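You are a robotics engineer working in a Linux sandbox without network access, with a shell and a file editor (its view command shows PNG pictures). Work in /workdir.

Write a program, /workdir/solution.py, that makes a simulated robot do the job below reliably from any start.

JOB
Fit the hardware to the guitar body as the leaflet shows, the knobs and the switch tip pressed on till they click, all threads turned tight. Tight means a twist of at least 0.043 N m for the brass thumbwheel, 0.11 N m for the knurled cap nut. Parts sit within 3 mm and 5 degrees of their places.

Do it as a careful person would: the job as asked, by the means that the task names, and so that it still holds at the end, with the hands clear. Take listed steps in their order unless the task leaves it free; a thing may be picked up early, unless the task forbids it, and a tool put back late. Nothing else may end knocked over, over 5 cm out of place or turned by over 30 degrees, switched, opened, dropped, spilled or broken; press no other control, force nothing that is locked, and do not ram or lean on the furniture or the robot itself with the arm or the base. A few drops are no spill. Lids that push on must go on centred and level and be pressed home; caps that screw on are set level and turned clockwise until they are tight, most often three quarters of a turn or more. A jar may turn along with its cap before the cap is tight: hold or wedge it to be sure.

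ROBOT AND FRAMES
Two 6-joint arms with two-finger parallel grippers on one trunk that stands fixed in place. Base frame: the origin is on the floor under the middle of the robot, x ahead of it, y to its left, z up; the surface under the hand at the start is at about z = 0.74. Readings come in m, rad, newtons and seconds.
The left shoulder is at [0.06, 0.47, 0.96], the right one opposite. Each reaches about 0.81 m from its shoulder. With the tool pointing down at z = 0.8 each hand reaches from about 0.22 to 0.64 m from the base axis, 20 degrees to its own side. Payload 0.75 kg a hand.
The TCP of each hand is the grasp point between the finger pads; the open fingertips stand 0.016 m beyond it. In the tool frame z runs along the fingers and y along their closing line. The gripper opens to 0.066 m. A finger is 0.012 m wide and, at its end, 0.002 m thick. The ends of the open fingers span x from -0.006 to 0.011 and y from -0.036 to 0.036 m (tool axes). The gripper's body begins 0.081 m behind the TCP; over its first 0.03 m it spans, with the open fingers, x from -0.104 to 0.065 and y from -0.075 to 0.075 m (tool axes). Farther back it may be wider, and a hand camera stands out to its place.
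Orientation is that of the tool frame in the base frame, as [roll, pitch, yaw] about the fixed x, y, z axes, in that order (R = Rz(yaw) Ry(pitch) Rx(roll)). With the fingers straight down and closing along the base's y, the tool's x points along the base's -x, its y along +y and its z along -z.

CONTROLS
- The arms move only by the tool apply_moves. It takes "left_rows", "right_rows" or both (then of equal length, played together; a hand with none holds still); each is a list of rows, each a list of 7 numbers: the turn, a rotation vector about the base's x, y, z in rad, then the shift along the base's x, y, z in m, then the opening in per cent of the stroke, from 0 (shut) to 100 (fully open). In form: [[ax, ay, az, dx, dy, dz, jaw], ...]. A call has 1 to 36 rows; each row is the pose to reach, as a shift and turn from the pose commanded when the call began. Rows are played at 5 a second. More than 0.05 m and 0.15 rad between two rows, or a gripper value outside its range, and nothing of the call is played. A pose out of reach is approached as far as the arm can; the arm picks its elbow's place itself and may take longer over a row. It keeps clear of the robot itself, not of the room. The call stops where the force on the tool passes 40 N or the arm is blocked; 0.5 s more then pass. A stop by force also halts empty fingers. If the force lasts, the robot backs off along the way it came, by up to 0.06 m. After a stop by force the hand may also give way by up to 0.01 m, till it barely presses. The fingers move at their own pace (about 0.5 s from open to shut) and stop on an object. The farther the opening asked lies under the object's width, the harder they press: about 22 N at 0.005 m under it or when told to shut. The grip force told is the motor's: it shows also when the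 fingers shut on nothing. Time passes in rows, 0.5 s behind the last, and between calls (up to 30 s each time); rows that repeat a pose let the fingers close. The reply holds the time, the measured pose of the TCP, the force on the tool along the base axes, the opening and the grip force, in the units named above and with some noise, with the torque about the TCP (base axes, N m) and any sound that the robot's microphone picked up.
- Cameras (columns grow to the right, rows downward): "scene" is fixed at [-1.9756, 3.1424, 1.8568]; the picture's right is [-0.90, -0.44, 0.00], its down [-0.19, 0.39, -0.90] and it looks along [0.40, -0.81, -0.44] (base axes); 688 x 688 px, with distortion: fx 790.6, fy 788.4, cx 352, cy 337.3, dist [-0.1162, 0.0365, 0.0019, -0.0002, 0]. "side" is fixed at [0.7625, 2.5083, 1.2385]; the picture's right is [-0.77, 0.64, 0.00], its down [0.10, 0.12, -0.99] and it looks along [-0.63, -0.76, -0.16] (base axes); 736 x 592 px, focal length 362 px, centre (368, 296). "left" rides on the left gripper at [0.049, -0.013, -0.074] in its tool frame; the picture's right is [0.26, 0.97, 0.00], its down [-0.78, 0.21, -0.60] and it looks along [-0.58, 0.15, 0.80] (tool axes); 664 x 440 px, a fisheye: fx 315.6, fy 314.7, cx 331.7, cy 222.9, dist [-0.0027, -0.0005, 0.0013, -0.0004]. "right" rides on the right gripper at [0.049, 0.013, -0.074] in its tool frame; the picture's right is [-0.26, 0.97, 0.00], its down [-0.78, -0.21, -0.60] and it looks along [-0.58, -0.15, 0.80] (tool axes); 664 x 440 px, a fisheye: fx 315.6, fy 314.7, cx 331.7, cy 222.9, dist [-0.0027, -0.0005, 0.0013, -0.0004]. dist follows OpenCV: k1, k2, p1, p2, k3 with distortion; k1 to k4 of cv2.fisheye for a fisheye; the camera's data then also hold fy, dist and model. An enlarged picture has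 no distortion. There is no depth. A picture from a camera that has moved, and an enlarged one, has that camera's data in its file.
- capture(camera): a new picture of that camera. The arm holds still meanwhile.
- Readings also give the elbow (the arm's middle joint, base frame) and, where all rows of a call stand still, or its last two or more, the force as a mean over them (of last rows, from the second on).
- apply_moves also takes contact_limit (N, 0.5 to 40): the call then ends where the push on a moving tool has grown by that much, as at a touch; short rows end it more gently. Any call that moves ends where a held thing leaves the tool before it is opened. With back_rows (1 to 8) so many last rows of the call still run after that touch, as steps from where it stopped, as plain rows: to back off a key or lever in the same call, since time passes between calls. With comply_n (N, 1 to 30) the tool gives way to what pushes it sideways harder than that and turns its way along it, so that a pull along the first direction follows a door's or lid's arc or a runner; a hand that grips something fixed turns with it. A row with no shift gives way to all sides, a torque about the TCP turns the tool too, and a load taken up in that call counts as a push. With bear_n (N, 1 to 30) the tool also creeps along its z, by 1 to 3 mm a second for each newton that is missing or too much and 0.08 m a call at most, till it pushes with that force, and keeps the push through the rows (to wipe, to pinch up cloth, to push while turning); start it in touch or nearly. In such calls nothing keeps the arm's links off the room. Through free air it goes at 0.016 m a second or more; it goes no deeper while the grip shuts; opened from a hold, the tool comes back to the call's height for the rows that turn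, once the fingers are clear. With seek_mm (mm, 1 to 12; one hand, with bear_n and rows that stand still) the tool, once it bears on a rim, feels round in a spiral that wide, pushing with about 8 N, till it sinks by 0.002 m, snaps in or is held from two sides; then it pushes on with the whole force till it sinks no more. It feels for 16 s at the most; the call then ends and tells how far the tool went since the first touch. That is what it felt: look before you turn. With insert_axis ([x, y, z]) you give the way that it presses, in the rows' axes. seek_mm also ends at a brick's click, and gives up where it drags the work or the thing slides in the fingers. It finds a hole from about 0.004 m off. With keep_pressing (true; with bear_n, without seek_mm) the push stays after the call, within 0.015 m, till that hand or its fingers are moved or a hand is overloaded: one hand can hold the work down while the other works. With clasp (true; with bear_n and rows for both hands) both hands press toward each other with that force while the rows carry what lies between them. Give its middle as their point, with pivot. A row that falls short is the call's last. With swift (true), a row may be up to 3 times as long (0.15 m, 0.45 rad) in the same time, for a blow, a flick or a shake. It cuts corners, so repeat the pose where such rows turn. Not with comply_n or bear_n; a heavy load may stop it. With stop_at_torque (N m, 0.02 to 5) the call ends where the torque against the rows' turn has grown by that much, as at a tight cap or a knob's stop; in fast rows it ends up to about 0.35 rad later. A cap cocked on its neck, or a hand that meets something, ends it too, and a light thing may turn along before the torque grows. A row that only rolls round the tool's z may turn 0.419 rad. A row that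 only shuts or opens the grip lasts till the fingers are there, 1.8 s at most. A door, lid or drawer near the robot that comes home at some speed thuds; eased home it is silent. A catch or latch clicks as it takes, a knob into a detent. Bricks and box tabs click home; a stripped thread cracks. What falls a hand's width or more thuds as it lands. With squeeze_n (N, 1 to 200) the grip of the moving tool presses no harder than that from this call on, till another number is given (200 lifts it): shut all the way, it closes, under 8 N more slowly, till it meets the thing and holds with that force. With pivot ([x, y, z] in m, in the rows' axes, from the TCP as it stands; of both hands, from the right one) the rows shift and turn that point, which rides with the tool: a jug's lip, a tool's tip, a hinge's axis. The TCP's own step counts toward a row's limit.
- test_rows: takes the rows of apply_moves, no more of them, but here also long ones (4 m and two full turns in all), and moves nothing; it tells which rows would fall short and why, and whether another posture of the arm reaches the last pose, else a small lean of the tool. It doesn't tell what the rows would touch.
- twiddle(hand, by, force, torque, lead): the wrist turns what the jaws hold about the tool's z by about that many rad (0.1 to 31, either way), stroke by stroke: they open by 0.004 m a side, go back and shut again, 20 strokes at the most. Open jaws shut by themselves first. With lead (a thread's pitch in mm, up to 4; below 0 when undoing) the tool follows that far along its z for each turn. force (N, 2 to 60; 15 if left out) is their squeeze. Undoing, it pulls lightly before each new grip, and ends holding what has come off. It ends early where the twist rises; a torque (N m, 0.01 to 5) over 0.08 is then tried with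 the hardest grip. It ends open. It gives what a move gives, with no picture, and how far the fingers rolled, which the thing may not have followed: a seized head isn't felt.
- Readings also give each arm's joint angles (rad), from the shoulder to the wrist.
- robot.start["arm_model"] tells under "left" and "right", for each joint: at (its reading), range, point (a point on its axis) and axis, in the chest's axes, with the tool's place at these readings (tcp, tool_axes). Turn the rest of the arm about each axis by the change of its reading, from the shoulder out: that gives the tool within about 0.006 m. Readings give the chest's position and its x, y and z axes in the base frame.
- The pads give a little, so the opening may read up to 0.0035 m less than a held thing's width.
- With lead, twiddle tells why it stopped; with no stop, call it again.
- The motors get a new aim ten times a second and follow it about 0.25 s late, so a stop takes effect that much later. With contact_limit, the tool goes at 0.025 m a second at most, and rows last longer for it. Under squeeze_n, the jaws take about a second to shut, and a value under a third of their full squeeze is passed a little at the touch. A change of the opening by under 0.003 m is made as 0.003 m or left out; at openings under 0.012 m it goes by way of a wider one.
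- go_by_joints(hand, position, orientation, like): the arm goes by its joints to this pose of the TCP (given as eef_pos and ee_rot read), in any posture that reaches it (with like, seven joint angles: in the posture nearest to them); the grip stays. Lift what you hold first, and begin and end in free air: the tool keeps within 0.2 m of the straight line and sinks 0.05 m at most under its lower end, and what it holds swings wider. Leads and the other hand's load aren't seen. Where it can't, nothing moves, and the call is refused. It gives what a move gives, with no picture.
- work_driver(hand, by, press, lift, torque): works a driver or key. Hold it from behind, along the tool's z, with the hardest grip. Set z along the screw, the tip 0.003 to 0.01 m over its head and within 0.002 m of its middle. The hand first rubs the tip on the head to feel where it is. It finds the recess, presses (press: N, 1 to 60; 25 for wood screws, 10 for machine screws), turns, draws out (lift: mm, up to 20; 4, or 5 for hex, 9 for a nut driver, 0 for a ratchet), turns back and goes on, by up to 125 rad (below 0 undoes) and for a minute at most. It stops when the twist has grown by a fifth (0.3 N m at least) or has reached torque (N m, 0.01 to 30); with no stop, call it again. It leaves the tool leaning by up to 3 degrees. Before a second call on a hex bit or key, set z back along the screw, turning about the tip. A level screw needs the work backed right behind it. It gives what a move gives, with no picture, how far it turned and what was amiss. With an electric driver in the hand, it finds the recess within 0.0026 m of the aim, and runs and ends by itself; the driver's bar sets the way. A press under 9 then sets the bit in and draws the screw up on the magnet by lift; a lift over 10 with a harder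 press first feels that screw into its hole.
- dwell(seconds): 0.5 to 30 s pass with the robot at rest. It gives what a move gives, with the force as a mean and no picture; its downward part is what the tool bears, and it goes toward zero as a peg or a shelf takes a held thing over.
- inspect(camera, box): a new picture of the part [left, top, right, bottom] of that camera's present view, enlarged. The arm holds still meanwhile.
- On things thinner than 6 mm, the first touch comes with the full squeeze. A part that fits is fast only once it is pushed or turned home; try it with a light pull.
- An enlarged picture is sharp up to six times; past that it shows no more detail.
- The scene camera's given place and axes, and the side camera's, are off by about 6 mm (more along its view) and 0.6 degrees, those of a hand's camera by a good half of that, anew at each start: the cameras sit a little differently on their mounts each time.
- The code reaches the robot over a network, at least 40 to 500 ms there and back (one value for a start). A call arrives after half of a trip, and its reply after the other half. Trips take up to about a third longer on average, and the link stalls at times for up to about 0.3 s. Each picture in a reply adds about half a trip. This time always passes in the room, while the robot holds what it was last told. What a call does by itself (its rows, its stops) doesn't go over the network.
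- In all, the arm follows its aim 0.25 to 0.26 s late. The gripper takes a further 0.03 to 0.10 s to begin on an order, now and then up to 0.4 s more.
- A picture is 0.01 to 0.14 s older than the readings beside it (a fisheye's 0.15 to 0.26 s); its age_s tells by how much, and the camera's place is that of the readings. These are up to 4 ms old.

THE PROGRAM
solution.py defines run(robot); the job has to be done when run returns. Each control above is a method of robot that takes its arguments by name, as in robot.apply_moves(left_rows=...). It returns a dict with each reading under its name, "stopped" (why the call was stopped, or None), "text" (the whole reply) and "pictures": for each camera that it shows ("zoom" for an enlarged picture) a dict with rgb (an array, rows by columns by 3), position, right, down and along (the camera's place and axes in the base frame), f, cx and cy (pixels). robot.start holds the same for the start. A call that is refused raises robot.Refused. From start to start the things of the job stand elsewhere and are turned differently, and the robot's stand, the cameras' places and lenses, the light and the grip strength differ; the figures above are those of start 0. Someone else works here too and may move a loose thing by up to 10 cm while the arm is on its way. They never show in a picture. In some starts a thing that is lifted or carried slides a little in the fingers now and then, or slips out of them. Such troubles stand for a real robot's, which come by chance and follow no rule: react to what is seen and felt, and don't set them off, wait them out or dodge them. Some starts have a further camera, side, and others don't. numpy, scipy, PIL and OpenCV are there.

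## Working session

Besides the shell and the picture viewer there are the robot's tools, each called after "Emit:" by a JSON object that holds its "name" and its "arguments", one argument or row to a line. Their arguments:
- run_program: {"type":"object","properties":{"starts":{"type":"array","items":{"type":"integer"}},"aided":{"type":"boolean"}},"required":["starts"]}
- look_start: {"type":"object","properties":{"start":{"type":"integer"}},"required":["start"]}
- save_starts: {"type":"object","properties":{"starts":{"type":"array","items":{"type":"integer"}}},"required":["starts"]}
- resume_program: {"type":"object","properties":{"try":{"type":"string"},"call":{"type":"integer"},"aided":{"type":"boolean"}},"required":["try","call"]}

Start 0 reads:
clock: 0.0
left_eef_pos: [0.3511, 0.0306, 0.9909]
left_ee_rot: [3.122, -0.014, 3.135]
left_ft_force: [0.0, 0.6, 0.9]
left_torque: [0.01, 0.0, 0.02]
left_gripper_width: 0.066
left_finger_force: 0.1
left_joint angles: [0.986, 0.674, 0.0, 0.787, 0.0, 1.705, 0.977]
left_elbow: [0.189, 0.2751, 1.157]
right_eef_pos: [0.402, -0.318, 1.051]
right_ee_rot: [-3.135, -0.017, -3.14]
right_ft_force: [-0.7, -0.6, 0.6]
right_torque: [0.02, 0.02, 0.03]
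right_gripper_width: 0.066
right_finger_force: 0.0
right_joint angles: [0.417, 0.063, 0.0, 1.524, 0.0, 1.574, 0.415]
right_elbow: [0.1321, -0.4379, 1.2559]
chest position: [0.0, -0.0001, 0.9598]
chest axes: [[1.0, 0.0, 0.0], [0.0, 1.0, 0.0], [0.0, 0.0, 1.0]]
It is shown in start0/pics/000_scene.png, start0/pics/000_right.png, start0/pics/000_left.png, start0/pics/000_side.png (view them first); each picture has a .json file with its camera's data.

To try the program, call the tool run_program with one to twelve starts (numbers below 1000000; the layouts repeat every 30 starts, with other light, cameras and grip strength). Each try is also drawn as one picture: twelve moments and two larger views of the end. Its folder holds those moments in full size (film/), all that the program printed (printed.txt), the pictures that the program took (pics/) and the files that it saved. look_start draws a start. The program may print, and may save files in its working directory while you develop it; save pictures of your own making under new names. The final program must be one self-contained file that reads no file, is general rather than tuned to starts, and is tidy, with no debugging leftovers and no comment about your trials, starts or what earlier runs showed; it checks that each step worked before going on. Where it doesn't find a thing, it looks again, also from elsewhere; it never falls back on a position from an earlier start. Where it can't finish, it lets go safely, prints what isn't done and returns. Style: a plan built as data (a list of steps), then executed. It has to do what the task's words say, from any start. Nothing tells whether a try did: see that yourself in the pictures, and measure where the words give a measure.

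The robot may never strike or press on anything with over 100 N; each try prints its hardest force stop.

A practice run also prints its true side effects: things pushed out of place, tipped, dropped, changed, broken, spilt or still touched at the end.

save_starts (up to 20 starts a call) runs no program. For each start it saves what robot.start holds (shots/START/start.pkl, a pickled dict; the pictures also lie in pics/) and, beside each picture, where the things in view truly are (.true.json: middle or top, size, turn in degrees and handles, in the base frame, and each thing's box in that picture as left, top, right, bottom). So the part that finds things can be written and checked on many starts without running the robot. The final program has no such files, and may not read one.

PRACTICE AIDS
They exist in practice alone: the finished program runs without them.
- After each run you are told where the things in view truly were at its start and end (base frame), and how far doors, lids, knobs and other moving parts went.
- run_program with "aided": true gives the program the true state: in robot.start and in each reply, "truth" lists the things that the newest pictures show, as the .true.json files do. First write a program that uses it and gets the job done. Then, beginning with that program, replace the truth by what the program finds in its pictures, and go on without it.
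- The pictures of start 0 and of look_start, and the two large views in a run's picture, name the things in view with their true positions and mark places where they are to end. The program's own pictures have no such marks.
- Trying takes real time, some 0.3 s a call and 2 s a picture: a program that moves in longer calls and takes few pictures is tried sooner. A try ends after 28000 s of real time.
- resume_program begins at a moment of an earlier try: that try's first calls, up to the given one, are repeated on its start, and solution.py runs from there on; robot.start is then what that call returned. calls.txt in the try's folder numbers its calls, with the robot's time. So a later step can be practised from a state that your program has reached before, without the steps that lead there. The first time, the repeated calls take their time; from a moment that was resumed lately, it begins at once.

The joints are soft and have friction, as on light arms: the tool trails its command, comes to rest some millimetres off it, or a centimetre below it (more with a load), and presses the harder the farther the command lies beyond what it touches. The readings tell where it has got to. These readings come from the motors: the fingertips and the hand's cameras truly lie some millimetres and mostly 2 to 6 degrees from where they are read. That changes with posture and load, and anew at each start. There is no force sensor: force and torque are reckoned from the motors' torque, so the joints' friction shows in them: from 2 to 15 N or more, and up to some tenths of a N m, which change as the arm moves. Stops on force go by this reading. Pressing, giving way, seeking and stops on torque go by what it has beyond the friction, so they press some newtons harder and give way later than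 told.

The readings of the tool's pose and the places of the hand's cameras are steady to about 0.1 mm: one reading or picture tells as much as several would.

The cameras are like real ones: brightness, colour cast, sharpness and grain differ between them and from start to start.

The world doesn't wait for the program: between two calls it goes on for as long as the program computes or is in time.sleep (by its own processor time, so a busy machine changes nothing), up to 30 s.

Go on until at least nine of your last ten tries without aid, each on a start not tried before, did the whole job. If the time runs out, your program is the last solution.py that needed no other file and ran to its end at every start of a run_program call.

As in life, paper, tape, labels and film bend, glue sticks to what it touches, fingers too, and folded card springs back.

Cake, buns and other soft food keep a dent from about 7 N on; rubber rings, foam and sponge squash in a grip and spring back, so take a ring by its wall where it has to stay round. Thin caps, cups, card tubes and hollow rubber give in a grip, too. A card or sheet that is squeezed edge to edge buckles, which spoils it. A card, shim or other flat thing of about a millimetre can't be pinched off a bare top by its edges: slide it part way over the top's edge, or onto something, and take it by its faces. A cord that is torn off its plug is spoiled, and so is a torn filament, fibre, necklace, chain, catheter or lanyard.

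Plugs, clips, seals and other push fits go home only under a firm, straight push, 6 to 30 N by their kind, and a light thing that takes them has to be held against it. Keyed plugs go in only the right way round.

```bash
cd /workdir; ls -laR . | head -50; cat start0/pics/*.json; nproc; free -g; python3 -c "import cv2, scipy, numpy; print(cv2.__version__, scipy.__version__, numpy.__version__)"; pip list 2>/dev/null
```

```text
.:
total 16
drwxr-xr-x  4 agent agent 4096 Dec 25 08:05 .
drwxr-xr-x 22 root  root  4096 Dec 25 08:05 ..
drwxr-xr-x  2 agent agent 4096 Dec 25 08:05 pics
drwxr-xr-x  3 agent agent 4096 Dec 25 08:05 start0

./pics:
total 8
drwxr-xr-x 2 agent agent 4096 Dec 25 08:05 .
drwxr-xr-x 4 agent agent 4096 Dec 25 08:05 ..

./start0:
total 12
drwxr-xr-x 3 agent agent 4096 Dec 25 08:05 .
drwxr-xr-x 4 agent agent 4096 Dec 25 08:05 ..
drwxr-xr-x 2 agent agent 4096 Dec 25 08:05 pics

./start0/pics:
total 2148
drwxr-xr-x 2 agent agent   4096 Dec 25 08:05 .
drwxr-xr-x 3 agent agent   4096 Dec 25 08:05 ..
-rw-r--r-- 1 agent agent    275 Jan  1  1970 000_left.json
-rw-r--r-- 1 agent agent 416863 Jan  1  1970 000_left.png
-rw-r--r-- 1 agent agent    277 Jan  1  1970 000_right.json
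-rw-r--r-- 1 agent agent 397793 Jan  1  1970 000_right.png
-rw-r--r-- 1 agent agent    278 Jan  1  1970 000_scene.json
-rw-r--r-- 1 agent agent 698888 Jan  1  1970 000_scene.png
-rw-r--r-- 1 agent agent    196 Jan  1  1970 000_side.json
-rw-r--r-- 1 agent agent 654490 Jan  1  1970 000_side.png
{"position": [0.3038, 0.0169, 1.0647], "right": [-0.2498, 0.968, 0.0222], "down": [0.7834, 0.1886, 0.5922], "along": [0.5691, 0.1654, -0.8055], "f": 315.6, "cx": 331.7, "cy": 222.9, "fy": 314.7, "dist": [-0.0027, -0.0005, 0.0013, -0.0004], "model": "fisheye", "age_s": 0.211}{"position": [0.3554, -0.304, 1.1268], "right": [0.2535, 0.9672, -0.0112], "down": [0.7856, -0.199, 0.5858], "along": [0.5644, -0.1573, -0.8104], "f": 315.6, "cx": 331.7, "cy": 222.9, "fy": 314.7, "dist": [-0.0027, -0.0005, 0.0013, -0.0004], "model": "fisheye", "age_s": 0.244}{"position": [-1.9756, 3.1424, 1.8568], "right": [-0.8979, -0.4403, 0.0], "down": [-0.1933, 0.3942, -0.8985], "along": [0.3956, -0.8067, -0.439], "f": 790.6, "cx": 352.0, "cy": 337.3, "fy": 788.4, "dist": [-0.1162, 0.0365, 0.0019, -0.0002, 0], "model": "radial", "age_s": 0.075}{"position": [0.7625, 2.5083, 1.2385], "right": [-0.7679, 0.6405, 0.0], "down": [0.1042, 0.125, -0.9867], "along": [-0.632, -0.7577, -0.1627], "f": 361.8, "cx": 368.0, "cy": 296.0, "age_s": 0.092}2
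               total        used        free      shared  buff/cache   available
Mem:               3           0           3           0           0           3
Swap:              0           0           0
4.12.0 1.16.1 2.3.5
```

View /workdir/start0/pics/000_scene.png

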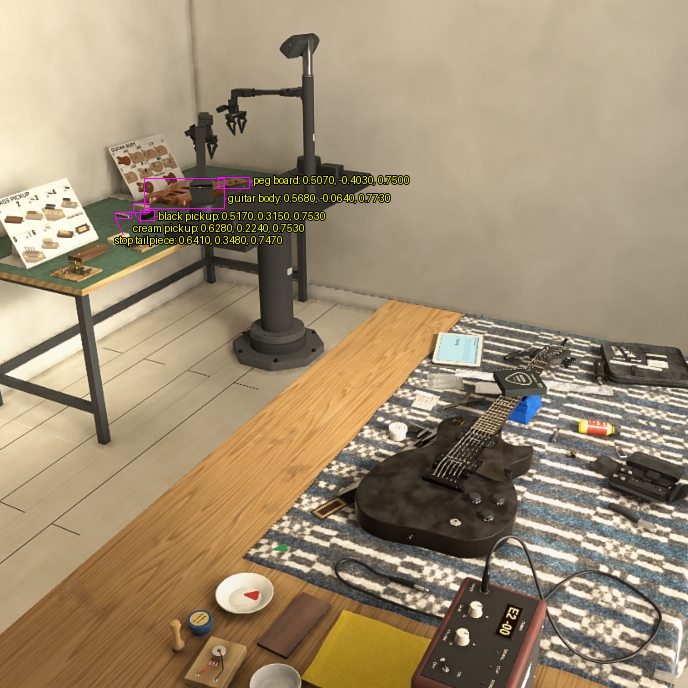

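View /workdir/start0/pics/000_right.png

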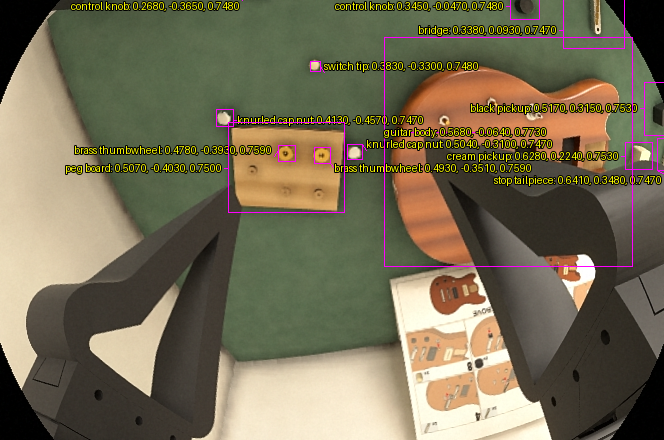

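View /workdir/start0/pics/000_left.png

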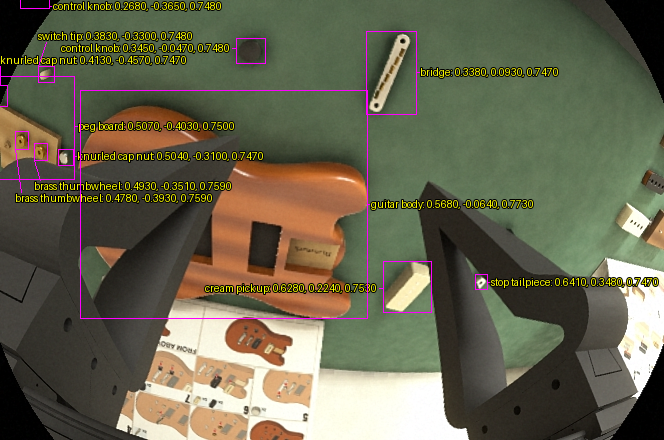

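View /workdir/start0/pics/000_side.png

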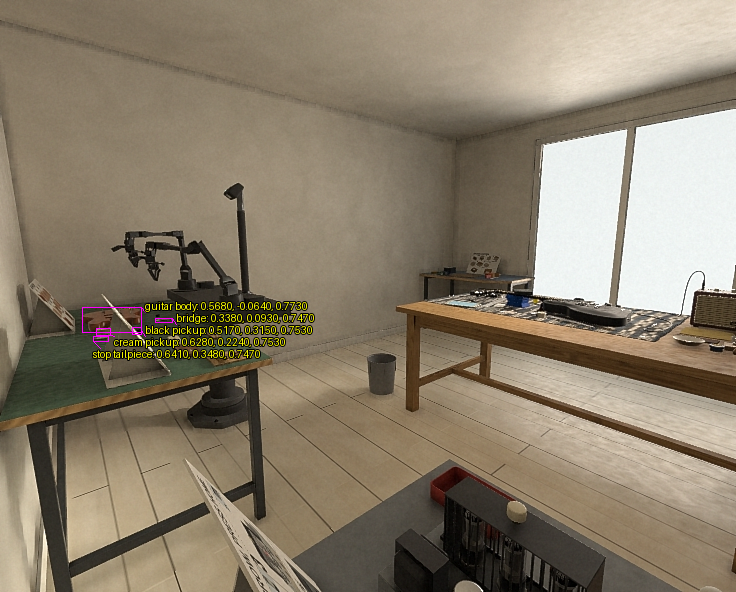

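Emit:
{"name": "save_starts", "arguments": {
  "starts": [0,1,2,3,4,5,6,7,8,9,10,11,12,13,14,15,16,17,18,19]
}}

```text
shots/0: start.pkl, pics/000_scene.true.json, pics/000_right.true.json, pics/000_left.true.json, pics/000_side.true.json
shots/1: start.pkl, pics/000_scene.true.json, pics/000_right.true.json, pics/000_left.true.json, pics/000_side.true.json
shots/2: start.pkl, pics/000_scene.true.json, pics/000_right.true.json, pics/000_left.true.json, pics/000_side.true.json
shots/3: start.pkl, pics/000_scene.true.json, pics/000_right.true.json, pics/000_left.true.json, pics/000_side.true.json
shots/4: start.pkl, pics/000_scene.true.json, pics/000_right.true.json, pics/000_left.true.json, pics/000_side.true.json
shots/5: start.pkl, pics/000_scene.true.json, pics/000_right.true.json, pics/000_left.true.json, pics/000_side.true.json
shots/6: start.pkl, pics/000_scene.true.json, pics/000_right.true.json, pics/000_left.true.json, pics/000_side.true.json
shots/7: start.pkl, pics/000_scene.true.json, pics/000_right.true.json, pics/000_left.true.json, pics/000_side.true.json
shots/8: start.pkl, pics/000_scene.true.json, pics/000_right.true.json, pics/000_left.true.json, pics/000_side.true.json
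shots/9: start.pkl, pics/000_scene.true.json, pics/000_right.true.json, pics/000_left.true.json, pics/000_side.true.json
shots/10: start.pkl, pics/000_scene.true.json, pics/000_right.true.json, pics/000_left.true.json, pics/000_side.true.json
shots/11: start.pkl, pics/000_scene.true.json, pics/000_right.true.json, pics/000_left.true.json, pics/000_side.true.json
shots/12: start.pkl, pics/000_scene.true.json, pics/000_right.true.json, pics/000_left.true.json, pics/000_side.true.json
shots/13: start.pkl, pics/000_scene.true.json, pics/000_right.true.json, pics/000_left.true.json, pics/000_side.true.json
shots/14: start.pkl, pics/000_scene.true.json, pics/000_right.true.json, pics/000_left.true.json, pics/000_side.true.json
shots/15: start.pkl, pics/000_scene.true.json, pics/000_right.true.json, pics/000_left.true.json, pics/000_side.true.json
shots/16: start.pkl, pics/000_scene.true.json, pics/000_right.true.json, pics/000_left.true.json, pics/000_side.true.json
shots/17: start.pkl, pics/000_scene.true.json, pics/000_right.true.json, pics/000_left.true.json, pics/000_side.true.json
shots/18: start.pkl, pics/000_scene.true.json, pics/000_right.true.json, pics/000_left.true.json, pics/000_side.true.json
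shots/19: start.pkl, pics/000_scene.true.json, pics/000_right.true.json, pics/000_left.true.json, pics/000_side.true.json
```

```bash
cd /workdir; ls -la shots/0 shots/0/pics; cat shots/0/pics/000_left.true.json; echo; cat shots/0/pics/000_right.true.json; echo; python3 -c "
import pickle,pprint
d=pickle.load(open('shots/0/start.pkl','rb'))
for k,v in d.items():
    if k=='pictures':
        for c,p in v.items(): print(c,{a:(b if a!='rgb' else b.shape) for a,b in p.items()})
    else: print(k); pprint.pprint(v,width=200)
"
```

```text
shots/0:
total 4396
drwxr-xr-x  3 agent agent    4096 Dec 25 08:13 .
drwxr-xr-x 22 agent agent    4096 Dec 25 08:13 ..
drwxr-xr-x  2 agent agent    4096 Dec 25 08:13 pics
-rw-r--r--  1 agent agent 4485462 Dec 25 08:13 start.pkl

shots/0/pics:
total 2180
drwxr-xr-x 2 agent agent   4096 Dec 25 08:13 .
drwxr-xr-x 3 agent agent   4096 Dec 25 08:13 ..
-rw-r--r-- 1 agent agent    275 Jan  1  1970 000_left.json
-rw-r--r-- 1 agent agent 419600 Jan  1  1970 000_left.png
-rw-r--r-- 1 agent agent   2234 Jan  1  1970 000_left.true.json
-rw-r--r-- 1 agent agent    277 Jan  1  1970 000_right.json
-rw-r--r-- 1 agent agent 394300 Jan  1  1970 000_right.png
-rw-r--r-- 1 agent agent   2279 Jan  1  1970 000_right.true.json
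-rw-r--r-- 1 agent agent    278 Jan  1  1970 000_scene.json
-rw-r--r-- 1 agent agent 694226 Jan  1  1970 000_scene.png
-rw-r--r-- 1 agent agent   2055 Jan  1  1970 000_scene.true.json
-rw-r--r-- 1 agent agent    196 Jan  1  1970 000_side.json
-rw-r--r-- 1 agent agent 673935 Jan  1  1970 000_side.png
-rw-r--r-- 1 agent agent   2052 Jan  1  1970 000_side.true.json
{"time_s": 0.0, "things": [{"name": "cream pickup", "centre": [0.628, 0.224, 0.753], "size": [0.035, 0.086, 0.026], "yaw": -101.0, "tilt": 0, "foot_top_z": [0.74, 0.766], "box": [383, 261, 431, 312]}, {"name": "black pickup", "centre": [0.517, 0.315, 0.753], "size": [0.035, 0.086, 0.026], "yaw": -168.0, "tilt": 0, "foot_top_z": [0.74, 0.766]}, {"name": "bridge", "centre": [0.338, 0.093, 0.747], "size": [0.014, 0.088, 0.014], "yaw": -95.0, "tilt": 0, "foot_top_z": [0.74, 0.753], "box": [366, 31, 416, 114]}, {"name": "stop tailpiece", "centre": [0.641, 0.348, 0.747], "size": [0.018, 0.102, 0.015], "yaw": -99.0, "tilt": 0, "foot_top_z": [0.74, 0.755], "box": [475, 274, 487, 289]}, {"name": "brass thumbwheel", "centre": [0.493, -0.351, 0.759], "size": [0.019, 0.019, 0.007], "yaw": 71.0, "tilt": 0, "foot_top_z": [0.756, 0.763], "box": [34, 143, 47, 160]}, {"name": "brass thumbwheel", "centre": [0.478, -0.393, 0.759], "size": [0.019, 0.019, 0.007], "yaw": 71.0, "tilt": 0, "foot_top_z": [0.756, 0.763], "box": [15, 131, 28, 149]}, {"name": "knurled cap nut", "centre": [0.504, -0.31, 0.747], "size": [0.018, 0.018, 0.014], "yaw": 20.0, "tilt": 0, "foot_top_z": [0.74, 0.753], "box": [58, 149, 73, 165]}, {"name": "knurled cap nut", "centre": [0.413, -0.457, 0.747], "size": [0.018, 0.018, 0.014], "yaw": 167.0, "tilt": 0, "foot_top_z": [0.74, 0.753], "box": [-10, 85, 7, 106]}, {"name": "control knob", "centre": [0.345, -0.047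, 0.748], "size": [0.023, 0.023, 0.017], "yaw": -85.0, "tilt": 0, "foot_top_z": [0.74, 0.757], "box": [236, 38, 265, 63]}, {"name": "control knob", "centre": [0.268, -0.365, 0.748], "size": [0.023, 0.023, 0.017], "yaw": 123.0, "tilt": 0, "foot_top_z": [0.74, 0.757], "box": [20, -28, 49, 8]}, {"name": "switch tip", "centre": [0.383, -0.33, 0.748], "size": [0.011, 0.011, 0.017], "yaw": -128.0, "tilt": 0, "foot_top_z": [0.74, 0.757], "box": [38, 66, 54, 82]}, {"name": "peg board", "centre": [0.507, -0.403, 0.75], "size": [0.144, 0.116, 0.02], "yaw": -109.0, "tilt": 0, "foot_top_z": [0.74, 0.76], "box": [-11, 76, 74, 179]}, {"name": "guitar body", "centre": [0.568, -0.064, 0.773], "size": [0.408, 0.296, 0.066], "yaw": -90.0, "tilt": 0, "foot_top_z": [0.74, 0.806], "box": [80, 90, 367, 318]}]}
{"time_s": 0.0, "things": [{"name": "cream pickup", "centre": [0.628, 0.224, 0.753], "size": [0.035, 0.086, 0.026], "yaw": -101.0, "tilt": 0, "foot_top_z": [0.74, 0.766], "box": [625, 142, 652, 169]}, {"name": "black pickup", "centre": [0.517, 0.315, 0.753], "size": [0.035, 0.086, 0.026], "yaw": -168.0, "tilt": 0, "foot_top_z": [0.74, 0.766], "box": [644, 82, 682, 135]}, {"name": "bridge", "centre": [0.338, 0.093, 0.747], "size": [0.014, 0.088, 0.014], "yaw": -95.0, "tilt": 0, "foot_top_z": [0.74, 0.753], "box": [563, -37, 624, 48]}, {"name": "stop tailpiece", "centre": [0.641, 0.348, 0.747], "size": [0.018, 0.102, 0.015], "yaw": -99.0, "tilt": 0, "foot_top_z": [0.74, 0.755], "box": [657, 138, 675, 170]}, {"name": "brass thumbwheel", "centre": [0.493, -0.351, 0.759], "size": [0.019, 0.019, 0.007], "yaw": 71.0, "tilt": 0, "foot_top_z": [0.756, 0.763], "box": [314, 147, 330, 163]}, {"name": "brass thumbwheel", "centre": [0.478, -0.393, 0.759], "size": [0.019, 0.019, 0.007], "yaw": 71.0, "tilt":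 0, "foot_top_z": [0.756, 0.763], "box": [278, 145, 295, 161]}, {"name": "knurled cap nut", "centre": [0.504, -0.31, 0.747], "size": [0.018, 0.018, 0.014], "yaw": 20.0, "tilt": 0, "foot_top_z": [0.74, 0.753], "box": [347, 144, 362, 159]}, {"name": "knurled cap nut", "centre": [0.413, -0.457, 0.747], "size": [0.018, 0.018, 0.014], "yaw": 167.0, "tilt": 0, "foot_top_z": [0.74, 0.753], "box": [216, 109, 233, 126]}, {"name": "control knob", "centre": [0.345, -0.047, 0.748], "size": [0.023, 0.023, 0.017], "yaw": -85.0, "tilt": 0, "foot_top_z": [0.74, 0.757], "box": [510, -8, 539, 19]}, {"name": "control knob", "centre": [0.268, -0.365, 0.748], "size": [0.023, 0.023, 0.017], "yaw": 123.0, "tilt": 0, "foot_top_z": [0.74, 0.757], "box": [246, -26, 271, -3]}, {"name": "switch tip", "centre": [0.383, -0.33, 0.748], "size": [0.011, 0.011, 0.017], "yaw": -128.0, "tilt": 0, "foot_top_z": [0.74, 0.757], "box": [310, 61, 320, 71]}, {"name": "peg board", "centre": [0.507, -0.403, 0.75], "size": [0.144, 0.116, 0.02], "yaw": -109.0, "tilt": 0, "foot_top_z": [0.74, 0.76], "box": [228, 122, 344, 212]}, {"name": "guitar body", "centre": [0.568, -0.064, 0.773], "size": [0.408, 0.296, 0.066], "yaw": -90.0, "tilt": 0, "foot_top_z": [0.74, 0.806], "box": [384, 37, 632, 266]}]}
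stopped
None
text
('clock: 0.0\n'
 'left_eef_pos: [0.3511, 0.0306, 0.9909]\n'
 'left_ee_rot: [3.122, -0.014, 3.135]\n'
 'left_ft_force: [0.0, 0.6, 0.9]\n'
 'left_torque: [0.01, 0.0, 0.02]\n'
 'left_gripper_width: 0.066\n'
 'left_finger_force: 0.1\n'
 'left_joint angles: [0.986, 0.674, 0.0, 0.787, 0.0, 1.705, 0.977]\n'
 'left_elbow: [0.189, 0.2751, 1.157]\n'
 'right_eef_pos: [0.402, -0.318, 1.051]\n'
 'right_ee_rot: [-3.135, -0.017, -3.14]\n'
 'right_ft_force: [-0.7, -0.6, 0.6]\n'
 'right_torque: [0.02, 0.02, 0.03]\n'
 'right_gripper_width: 0.066\n'
 'right_finger_force: 0.0\n'
 'right_joint angles: [0.417, 0.063, 0.0, 1.524, 0.0, 1.574, 0.415]\n'
 'right_elbow: [0.1321, -0.4379, 1.2559]\n'
 'chest position: [0.0, -0.0001, 0.9598]\n'
 'chest axes: [[1.0, 0.0, 0.0], [0.0, 1.0, 0.0], [0.0, 0.0, 1.0]]')
clock
0.0
left_eef_pos
[0.3511, 0.0306, 0.9909]
left_ee_rot
[3.122, -0.014, 3.135]
left_ft_force
[0.0, 0.6, 0.9]
left_torque
[0.01, 0.0, 0.02]
left_gripper_width
0.066
left_finger_force
0.1
left_joint angles
[0.986, 0.674, 0.0, 0.787, 0.0, 1.705, 0.977]
left_elbow
[0.189, 0.2751, 1.157]
right_eef_pos
[0.402, -0.318, 1.051]
right_ee_rot
[-3.135, -0.017, -3.14]
right_ft_force
[-0.7, -0.6, 0.6]
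right_torque
[0.02, 0.02, 0.03]
right_gripper_width
0.066
right_finger_force
0.0
right_joint angles
[0.417, 0.063, 0.0, 1.524, 0.0, 1.574, 0.415]
right_elbow
[0.1321, -0.4379, 1.2559]
chest position
[0.0, -0.0001, 0.9598]
chest axes
[[1.0, 0.0, 0.0], [0.0, 1.0, 0.0], [0.0, 0.0, 1.0]]
scene {'position': array([-1.9756,  3.1424,  1.8568]), 'right': array([-0.8979, -0.4403,  0.    ]), 'down': array([-0.1933,  0.3942, -0.8985]), 'along': array([ 0.3956, -0.8067, -0.439 ]), 'f': 790.6, 'cx': 352.0, 'cy': 337.3, 'fy': 788.4, 'dist': array([-0.1162,  0.0365,  0.0019, -0.0002,  0.    ]), 'model': 'radial', 'age_s': 0.075, 'rgb': (688, 688, 3)}
right {'position': array([ 0.3554, -0.304 ,  1.1268]), 'right': array([ 0.2535,  0.9672, -0.0112]), 'down': array([ 0.7856, -0.199 ,  0.5858]), 'along': array([ 0.5644, -0.1573, -0.8104]), 'f': 315.6, 'cx': 331.7, 'cy': 222.9, 'fy': 314.7, 'dist': array([-0.0027, -0.0005,  0.0013, -0.0004]), 'model': 'fisheye', 'age_s': 0.244, 'rgb': (440, 664, 3)}
left {'position': array([0.3038, 0.0169, 1.0647]), 'right': array([-0.2498,  0.968 ,  0.0222]), 'down': array([0.7834, 0.1886, 0.5922]), 'along': array([ 0.5691,  0.1654, -0.8055]), 'f': 315.6, 'cx': 331.7, 'cy': 222.9, 'fy': 314.7, 'dist': array([-0.0027, -0.0005,  0.0013, -0.0004]), 'model': 'fisheye', 'age_s': 0.211, 'rgb': (440, 664, 3)}
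side {'position': array([0.7625, 2.5083, 1.2385]), 'right': array([-0.7679,  0.6405,  0.    ]), 'down': array([ 0.1042,  0.125 , -0.9867]), 'along': array([-0.632 , -0.7577, -0.1627]), 'f': 361.8, 'cx': 368.0, 'cy': 296.0, 'age_s': 0.092, 'rgb': (592, 736, 3)}
arm_model
{'left': {'at': [0.98559, 0.67352, 0.0, 0.78645, 0.0007, 1.70571, 0.97756],
          'axis': [[0.0, 0.0, -1.0], [0.8336, 0.5524, 0.0], [0.0, 0.0, 0.0], [0.8336, 0.5524, 0.0], [-0.549, 0.8285, -0.1105], [0.8336, 0.5523, -0.0007], [0.0139, -0.0197, 0.9997]],
          'point': [[0.06, 0.47, -0.0481], [0.06, 0.47, 0.0], [0.06, 0.47, 0.0], [0.1891, 0.2752, 0.1973], [0.2989, 0.1095, 0.2194], [0.3538, 0.0267, 0.2305], [0.3523, 0.0287, 0.1258]],
          'range': [[-3.05433, 3.05433], [-1.81514, 1.22173], [0.0, 0.0], [0.03491, 3.10669], [-3.05433, 3.05433], [-1.8326, 2.19911], [-3.05433, 3.05433]],
          'slides': [False, False, False, False, False, False, False],
          'tcp': [0.3511, 0.0306, 0.0308],
          'tool_axes': [[-0.9999, 0.0071, 0.0132], [0.0074, 0.9998, 0.0196], [-0.0131, 0.0197, -0.9997]]},
 'right': {'at': [0.41783, 0.06301, 0.0, 1.52385, 0.00052, 1.57499, 0.41556],
           'axis': [[0.0, 0.0, 1.0], [-0.4058, 0.9139, 0.0], [0.0, 0.0, 0.0], [-0.4058, 0.9139, 0.0], [0.9138, 0.4058, -0.0161], [-0.4058, 0.9139, 0.0004], [-0.0187, -0.0078, -0.9998]],
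           'point': [[0.06, -0.47, -0.048], [0.06, -0.47, 0.0], [0.06, -0.47, 0.0], [0.1316, -0.4382, 0.2957], [0.3143, -0.3571, 0.2924], [0.4057, -0.3165, 0.2908], [0.4038, -0.3173, 0.1861]],
           'range': [[-3.05433, 3.05433], [-1.81514, 1.22173], [0.0, 0.0], [0.03491, 3.10669], [-3.05433, 3.05433], [-1.8326, 2.19911], [-3.05433, 3.05433]],
           'slides': [False, False, False, False, False, False, False],
           'tcp': [0.4021, -0.318, 0.0911],
           'tool_axes': [[-0.9998, -0.0015, 0.018], [-0.0017, 1.0, -0.0078], [-0.0179, -0.0078, -0.9998]]}}
```

Emit:
{"name": "save_starts", "arguments": {
  "starts": [20,21,22,23,24,25,26,27,28,29]
}}

```text
shots/20: start.pkl, pics/000_scene.true.json, pics/000_right.true.json, pics/000_left.true.json, pics/000_side.true.json
shots/21: start.pkl, pics/000_scene.true.json, pics/000_right.true.json, pics/000_left.true.json, pics/000_side.true.json
shots/22: start.pkl, pics/000_scene.true.json, pics/000_right.true.json, pics/000_left.true.json, pics/000_side.true.json
shots/23: start.pkl, pics/000_scene.true.json, pics/000_right.true.json, pics/000_left.true.json, pics/000_side.true.json
shots/24: start.pkl, pics/000_scene.true.json, pics/000_right.true.json, pics/000_left.true.json, pics/000_side.true.json
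shots/25: start.pkl, pics/000_scene.true.json, pics/000_right.true.json, pics/000_left.true.json, pics/000_side.true.json
shots/26: start.pkl, pics/000_scene.true.json, pics/000_right.true.json, pics/000_left.true.json, pics/000_side.true.json
shots/27: start.pkl, pics/000_scene.true.json, pics/000_right.true.json, pics/000_left.true.json, pics/000_side.true.json
shots/28: start.pkl, pics/000_scene.true.json, pics/000_right.true.json, pics/000_left.true.json, pics/000_side.true.json
shots/29: start.pkl, pics/000_scene.true.json, pics/000_right.true.json, pics/000_left.true.json, pics/000_side.true.json
```

```bash
cd /workdir; cat > summ.py <<'E'
import json,glob,pickle,sys
for s in range(30):
    try: d=pickle.load(open(f'shots/{s}/start.pkl','rb'))
    except Exception as e: continue
    T={}
    for f in glob.glob(f'shots/{s}/pics/*.true.json'):
        for t in json.load(open(f))['things']:
            T[(t['name'],tuple(t['centre']))]=t
    print('==',s,d['left_eef_pos'],d['right_eef_pos'],d['chest position'],list(d['pictures']))
    for k in sorted(T):
        t=T[k]; print('   ',t['name'],t['centre'],t['size'],t['yaw'],t['tilt'],{a:b for a,b in t.items() if a not in('name','centre','size','yaw','tilt','box','foot_top_z')} or '')
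E
python3 summ.py | head -150
```

```text
== 0 [0.3511, 0.0306, 0.9909] [0.402, -0.318, 1.051] [0.0, -0.0001, 0.9598] ['scene', 'right', 'left', 'side']
    black pickup [0.517, 0.315, 0.753] [0.035, 0.086, 0.026] -168.0 0 
    brass thumbwheel [0.478, -0.393, 0.759] [0.019, 0.019, 0.007] 71.0 0 
    brass thumbwheel [0.493, -0.351, 0.759] [0.019, 0.019, 0.007] 71.0 0 
    bridge [0.338, 0.093, 0.747] [0.014, 0.088, 0.014] -95.0 0 
    control knob [0.268, -0.365, 0.748] [0.023, 0.023, 0.017] 123.0 0 
    control knob [0.345, -0.047, 0.748] [0.023, 0.023, 0.017] -85.0 0 
    cream pickup [0.628, 0.224, 0.753] [0.035, 0.086, 0.026] -101.0 0 
    guitar body [0.568, -0.064, 0.773] [0.408, 0.296, 0.066] -90.0 0 
    knurled cap nut [0.413, -0.457, 0.747] [0.018, 0.018, 0.014] 167.0 0 
    knurled cap nut [0.504, -0.31, 0.747] [0.018, 0.018, 0.014] 20.0 0 
    peg board [0.507, -0.403, 0.75] [0.144, 0.116, 0.02] -109.0 0 
    stop tailpiece [0.641, 0.348, 0.747] [0.018, 0.102, 0.015] -99.0 0 
    switch tip [0.383, -0.33, 0.748] [0.011, 0.011, 0.017] -128.0 0 
== 1 [0.2787, 0.0786, 1.0858] [0.2985, -0.1899, 1.0886] [0.0001, -0.0, 0.9601] ['scene', 'right', 'left', 'side']
    black pickup [0.503, 0.465, 0.753] [0.035, 0.086, 0.026] -135.0 0 
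    brass thumbwheel [0.581, -0.329, 0.759] [0.019, 0.019, 0.007] 65.0 0 
    brass thumbwheel [0.6, -0.289, 0.759] [0.019, 0.019, 0.007] 65.0 0 
    bridge [0.305, 0.323, 0.747] [0.014, 0.088, 0.014] -40.0 0 
    control knob [0.344, -0.281, 0.748] [0.023, 0.023, 0.017] -2.0 0 
    control knob [0.415, -0.286, 0.748] [0.023, 0.023, 0.017] 178.0 0 
    cream pickup [0.287, 0.2, 0.753] [0.035, 0.086, 0.026] 12.0 0 
    knurled cap nut [0.374, -0.191, 0.747] [0.018, 0.018, 0.014] 99.0 0 
    knurled cap nut [0.475, -0.452, 0.747] [0.018, 0.018, 0.014] -74.0 0 
    stop tailpiece [0.601, 0.327, 0.747] [0.018, 0.102, 0.015] -76.0 0 
    switch tip [0.516, -0.393, 0.748] [0.011, 0.011, 0.017] -106.0 0 
== 2 [0.2849, 0.0472, 1.0471] [0.3607, -0.326, 1.0651] [0.0001, -0.0001, 0.9601] ['scene', 'right', 'left', 'side']
    black pickup [0.411, 0.407, 0.753] [0.035, 0.086, 0.026] 43.0 0 
    brass thumbwheel [0.462, -0.292, 0.759] [0.019, 0.019, 0.007] 96.0 0 
    brass thumbwheel [0.467, -0.337, 0.759] [0.019, 0.019, 0.007] 96.0 0 
    bridge [0.609, 0.378, 0.747] [0.014, 0.088, 0.014] -112.0 0 
    control knob [0.461, -0.506, 0.748] [0.023, 0.023, 0.017] -10.0 0 
    control knob [0.617, -0.252, 0.748] [0.023, 0.023, 0.017] 91.0 0 
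    cream pickup [0.556, 0.294, 0.753] [0.035, 0.086, 0.026] 72.0 0 
    guitar body [0.568, -0.014, 0.773] [0.408, 0.296, 0.066] -90.0 0 
    knurled cap nut [0.439, -0.408, 0.749] [0.018, 0.018, 0.014] -86.0 88 
    knurled cap nut [0.683, -0.329, 0.747] [0.018, 0.018, 0.014] 115.0 0 
    peg board [0.497, -0.333, 0.75] [0.144, 0.116, 0.02] -84.0 0 
    stop tailpiece [0.704, 0.432, 0.747] [0.018, 0.102, 0.015] -28.0 0 
    switch tip [0.634, -0.431, 0.748] [0.011, 0.011, 0.017] 148.0 0 
== 3 [0.3469, 0.0615, 0.9617] [0.3281, -0.2592, 1.0773] [0.0, -0.0001, 0.96] ['scene', 'right', 'left', 'side']
    black pickup [0.48, 0.377, 0.753] [0.035, 0.086, 0.026] -27.0 0 
    brass thumbwheel [0.457, -0.285, 0.759] [0.019, 0.019, 0.007] 92.0 0 
    brass thumbwheel [0.459, -0.33, 0.759] [0.019, 0.019, 0.007] 92.0 0 
    bridge [0.715, 0.301, 0.747] [0.014, 0.088, 0.014] 69.0 0 
    control knob [0.337, -0.273, 0.748] [0.023, 0.023, 0.017] 95.0 0 
    control knob [0.751, -0.282, 0.748] [0.023, 0.023, 0.017] -81.0 0 
    cream pickup [0.317, 0.316, 0.753] [0.035, 0.086, 0.026] 6.0 0 
    guitar body [0.568, -0.014, 0.773] [0.408, 0.296, 0.066] -90.0 0 
    knurled cap nut [0.378, -0.395, 0.747] [0.018, 0.018, 0.014] -8.0 0 
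    knurled cap nut [0.569, -0.453, 0.747] [0.018, 0.018, 0.014] -107.0 0 
    peg board [0.489, -0.328, 0.75] [0.144, 0.116, 0.02] -88.0 0 
    stop tailpiece [0.596, 0.29, 0.747] [0.018, 0.102, 0.015] 64.0 0 
    switch tip [0.572, -0.318, 0.748] [0.011, 0.011, 0.017] -158.0 0 
== 4 [0.3491, 0.0535, 1.0209] [0.3424, -0.2401, 1.082] [-0.0, 0.0001, 0.96] ['scene', 'right', 'left', 'side']
    black pickup [0.356, 0.238, 0.753] [0.035, 0.086, 0.026] -128.0 0 
    brass thumbwheel [0.462, -0.293, 0.759] [0.019, 0.019, 0.007] 94.0 0 
    brass thumbwheel [0.465, -0.338, 0.759] [0.019, 0.019, 0.007] 94.0 0 
    bridge [0.556, 0.292, 0.747] [0.014, 0.088, 0.014] 8.0 0 
    control knob [0.39, -0.434, 0.748] [0.023, 0.023, 0.017] -133.0 0 
    control knob [0.551, -0.465, 0.748] [0.023, 0.023, 0.017] -1.0 0 
    cream pickup [0.643, 0.292, 0.753] [0.035, 0.086, 0.026] -70.0 0 
    guitar body [0.568, -0.014, 0.773] [0.408, 0.296, 0.066] -90.0 0 
    knurled cap nut [0.54, -0.395, 0.757] [0.018, 0.018, 0.014] 7.0 0 
    knurled cap nut [0.7, -0.304, 0.747] [0.018, 0.018, 0.014] 35.0 0 
    peg board [0.495, -0.336, 0.75] [0.144, 0.116, 0.02] -86.0 0 
    stop tailpiece [0.446, 0.441, 0.747] [0.018, 0.102, 0.015] -109.0 0 
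    switch tip [0.604, -0.398, 0.748] [0.011, 0.011, 0.017] 70.0 0 
== 5 [0.3499, 0.0408, 0.9607] [0.3693, -0.2808, 1.0374] [0.0001, 0.0001, 0.9597] ['scene', 'right', 'left', 'side']
    black pickup [0.333, 0.08, 0.753] [0.035, 0.086, 0.026] -26.0 0 
    brass thumbwheel [0.488, -0.408, 0.759] [0.019, 0.019, 0.007] 99.0 0 
    brass thumbwheel [0.495, -0.453, 0.759] [0.019, 0.019, 0.007] 99.0 0 
    bridge [0.453, 0.379, 0.747] [0.014, 0.088, 0.014] 87.0 0 
    control knob [0.303, -0.378, 0.748] [0.023, 0.023, 0.017] -167.0 0 
    control knob [0.63, -0.464, 0.748] [0.023, 0.023, 0.017] 149.0 0 
    cream pickup [0.544, 0.28, 0.753] [0.035, 0.086, 0.026] -69.0 0 
    guitar body [0.568, -0.064, 0.773] [0.408, 0.296, 0.066] -90.0 0 
    knurled cap nut [0.359, -0.097, 0.747] [0.018, 0.018, 0.014] -34.0 0 
    knurled cap nut [0.675, -0.388, 0.747] [0.018, 0.018, 0.014] 130.0 0 
    peg board [0.524, -0.448, 0.75] [0.144, 0.116, 0.02] -81.0 0 
    stop tailpiece [0.703, 0.252, 0.747] [0.018, 0.102, 0.015] -110.0 0 
    switch tip [0.39, -0.3, 0.748] [0.011, 0.011, 0.017] -167.0 0 
== 6 [0.3462, 0.0647, 0.9613] [0.3638, -0.2044, 1.0053] [-0.0002, 0.0001, 0.9601] ['scene', 'right', 'left', 'side']
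    black pickup [0.653, 0.301, 0.753] [0.035, 0.086, 0.026] -157.0 0 
    brass thumbwheel [0.448, -0.288, 0.759] [0.019, 0.019, 0.007] 101.0 0 
    brass thumbwheel [0.457, -0.332, 0.759] [0.019, 0.019, 0.007] 101.0 0 
    bridge [0.603, 0.402, 0.747] [0.014, 0.088, 0.014] 120.0 0 
    control knob [0.381, -0.302, 0.748] [0.023, 0.023, 0.017] -154.0 0 
    control knob [0.639, -0.348, 0.748] [0.023, 0.023, 0.017] -32.0 0 
    cream pickup [0.485, 0.281, 0.753] [0.035, 0.086, 0.026] -18.0 0 
    guitar body [0.568, -0.014, 0.773] [0.408, 0.296, 0.066] -90.0 0 
    knurled cap nut [0.605, -0.297, 0.747] [0.018, 0.018, 0.014] 167.0 0 
    knurled cap nut [0.633, -0.406, 0.747] [0.018, 0.018, 0.014] -20.0 0 
    peg board [0.487, -0.326, 0.75] [0.144, 0.116, 0.02] -79.0 0 
    stop tailpiece [0.404, 0.41, 0.747] [0.018, 0.102, 0.015] -93.0 0 
    switch tip [0.692, -0.259, 0.748] [0.011, 0.011, 0.017] 103.0 0 
== 7 [0.2866, 0.0386, 1.0509] [0.3349, -0.2502, 1.0809] [0.0, 0.0, 0.96] ['scene', 'right', 'left', 'side']
    black pickup [0.551, 0.209, 0.753] [0.035, 0.086, 0.026] -163.0 0 
    brass thumbwheel [0.6, -0.403, 0.759] [0.019, 0.019, 0.007] 102.0 0 
    brass thumbwheel [0.61, -0.447, 0.759] [0.019, 0.019, 0.007] 102.0 0 
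    bridge [0.415, 0.336, 0.747] [0.014, 0.088, 0.014] -168.0 0 
    control knob [0.375, -0.315, 0.748] [0.023, 0.023, 0.017] 155.0 0 
    control knob [0.412, -0.256, 0.748] [0.023, 0.023, 0.017] 67.0 0 
    cream pickup [0.416, 0.196, 0.753] [0.035, 0.086, 0.026] -3.0 0 
    knurled cap nut [0.5, -0.295, 0.747] [0.018, 0.018, 0.014] -111.0 0 
    knurled cap nut [0.622, -0.327, 0.747] [0.018, 0.018, 0.014] -88.0 0 
    stop tailpiece [0.629, 0.237, 0.747] [0.018, 0.102, 0.015] -18.0 0 
    switch tip [0.543, -0.439, 0.745] [0.011, 0.011, 0.017] -45.0 90 
== 8 [0.3477, 0.0543, 0.9608] [0.3125, -0.2786, 1.0854] [0.0001, 0.0001, 0.9599] ['scene', 'right', 'left', 'side']
    black pickup [0.479, 0.46, 0.753] [0.035, 0.086, 0.026] 166.0 0 
    brass thumbwheel [0.465, -0.308, 0.759] [0.019, 0.019, 0.007] 103.0 0 
    brass thumbwheel [0.474, -0.352, 0.759] [0.019, 0.019, 0.007] 103.0 0 
    bridge [0.309, 0.16, 0.747] [0.014, 0.088, 0.014] -89.0 0 
    control knob [0.389, -0.221, 0.748] [0.023, 0.023, 0.017] -113.0 0 
    control knob [0.697, -0.321, 0.748] [0.023, 0.023, 0.017] -12.0 0 
    cream pickup [0.537, 0.255, 0.753] [0.035, 0.086, 0.026] -48.0 0 
    guitar body [0.568, -0.014, 0.773] [0.408, 0.296, 0.066] -90.0 0 
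    knurled cap nut [0.427, -0.345, 0.749] [0.018, 0.018, 0.014] 122.0 88 
    knurled cap nut [0.457, -0.456, 0.747] [0.018, 0.018, 0.014] -156.0 0 
    peg board [0.504, -0.345, 0.75] [0.144, 0.116, 0.02] -77.0 0 
    stop tailpiece [0.729, 0.357, 0.747] [0.018, 0.102, 0.015] -168.0 0 
== 9 [0.348, 0.0617, 1.0183] [0.3799, -0.3187, 1.0325] [-0.0, 0.0001, 0.96] ['scene', 'right', 'left', 'side']
    black pickup [0.552, 0.414, 0.753] [0.035, 0.086, 0.026] -14.0 0 
    brass thumbwheel [0.438, -0.341, 0.759] [0.019, 0.019, 0.007] 87.0 0 
    brass thumbwheel [0.44, -0.296, 0.759] [0.019, 0.019, 0.007] 87.0 0 
    bridge [0.458, 0.269, 0.747] [0.014, 0.088, 0.014] -73.0 0 
    control knob [0.595, -0.267, 0.748] [0.023, 0.023, 0.017] 25.0 0 
    control knob [0.635, -0.412, 0.748] [0.023, 0.023, 0.017] 151.0 0 
    cream pickup [0.559, 0.275, 0.753] [0.035, 0.086, 0.026] -138.0 0 
    guitar body [0.568, -0.014, 0.773] [0.408, 0.296, 0.066] -90.0 0 
    knurled cap nut [0.585, -0.327, 0.747] [0.018, 0.018, 0.014] 133.0 0 
    knurled cap nut [0.635, -0.46, 0.747] [0.018, 0.018, 0.014] 128.0 0 
    peg board [0.468, -0.343, 0.75] [0.144, 0.116, 0.02] -93.0 0 
    stop tailpiece [0.676, 0.412, 0.747] [0.018, 0.102, 0.015] -72.0 0 
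    switch tip [0.376, -0.253, 0.748] [0.011, 0.011, 0.017] -114.0 0 
== 10 [0.3507, 0.0345, 0.9609] [0.3439, -0.3004, 1.074] [0.0001, -0.0, 0.9599] ['scene', 'right', 'left', 'side']
    black pickup [0.477, 0.247, 0.753] [0.035, 0.086, 0.026] -63.0 0 
    brass thumbwheel [0.505, -0.325, 0.759] [0.019, 0.019, 0.007] 86.0 0 
    brass thumbwheel [0.509, -0.28, 0.759] [0.019, 0.019, 0.007] 86.0 0 
    bridge [0.516, 0.383, 0.747] [0.014, 0.088, 0.014] -74.0 0 
    control knob [0.296, -0.421, 0.748] [0.023, 0.023, 0.017] 179.0 0 
    control knob [0.694, -0.39, 0.748] [0.023, 0.023, 0.017] -127.0 0 
    cream pickup [0.353, 0.121, 0.753] [0.035, 0.086, 0.026] 176.0 0 
    guitar body [0.568, -0.014, 0.773] [0.408, 0.296, 0.066] -90.0 0 
    knurled cap nut [0.538, -0.417, 0.749] [0.018, 0.018, 0.014] -91.0 86 
    knurled cap nut [0.654, -0.342, 0.747] [0.018, 0.018, 0.014] -142.0 0 
    peg board [0.535, -0.327, 0.75] [0.144, 0.116, 0.02] -94.0 0 
    stop tailpiece [0.607, 0.316, 0.747] [0.018, 0.102, 0.015] 177.0 0 
    switch tip [0.623, -0.387, 0.745] [0.011, 0.011, 0.017] -158.0 89 
== 11 [0.2826, 0.0607, 1.06] [0.4349, -0.2717, 0.9901] [0.0, 0.0002, 0.96] ['scene', 'right', 'left', 'side']Traceback (most recent call last):
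  File "/workdir/summ.py", line 11, in <module>
    t=T[k]; print('   ',t['name'],t['centre'],t['size'],t['yaw'],t['tilt'],{a:b for a,b in t.items() if a not in('name','centre','size','yaw','tilt','box','foot_top_z')} or '')
            ~~~~~^^^^^^^^^^^^^^^^^^^^^^^^^^^^^^^^^^^^^^^^^^^^^^^^^^^^^^^^^^^^^^^^^^^^^^^^^^^^^^^^^^^^^^^^^^^^^^^^^^^^^^^^^^^^^^^^^^^^^^^^^^^^^^^^^^^^^^^^^^^^^^^^^^^^^^^^^^^^^^^
BrokenPipeError: [Errno 32] Broken pipe
```

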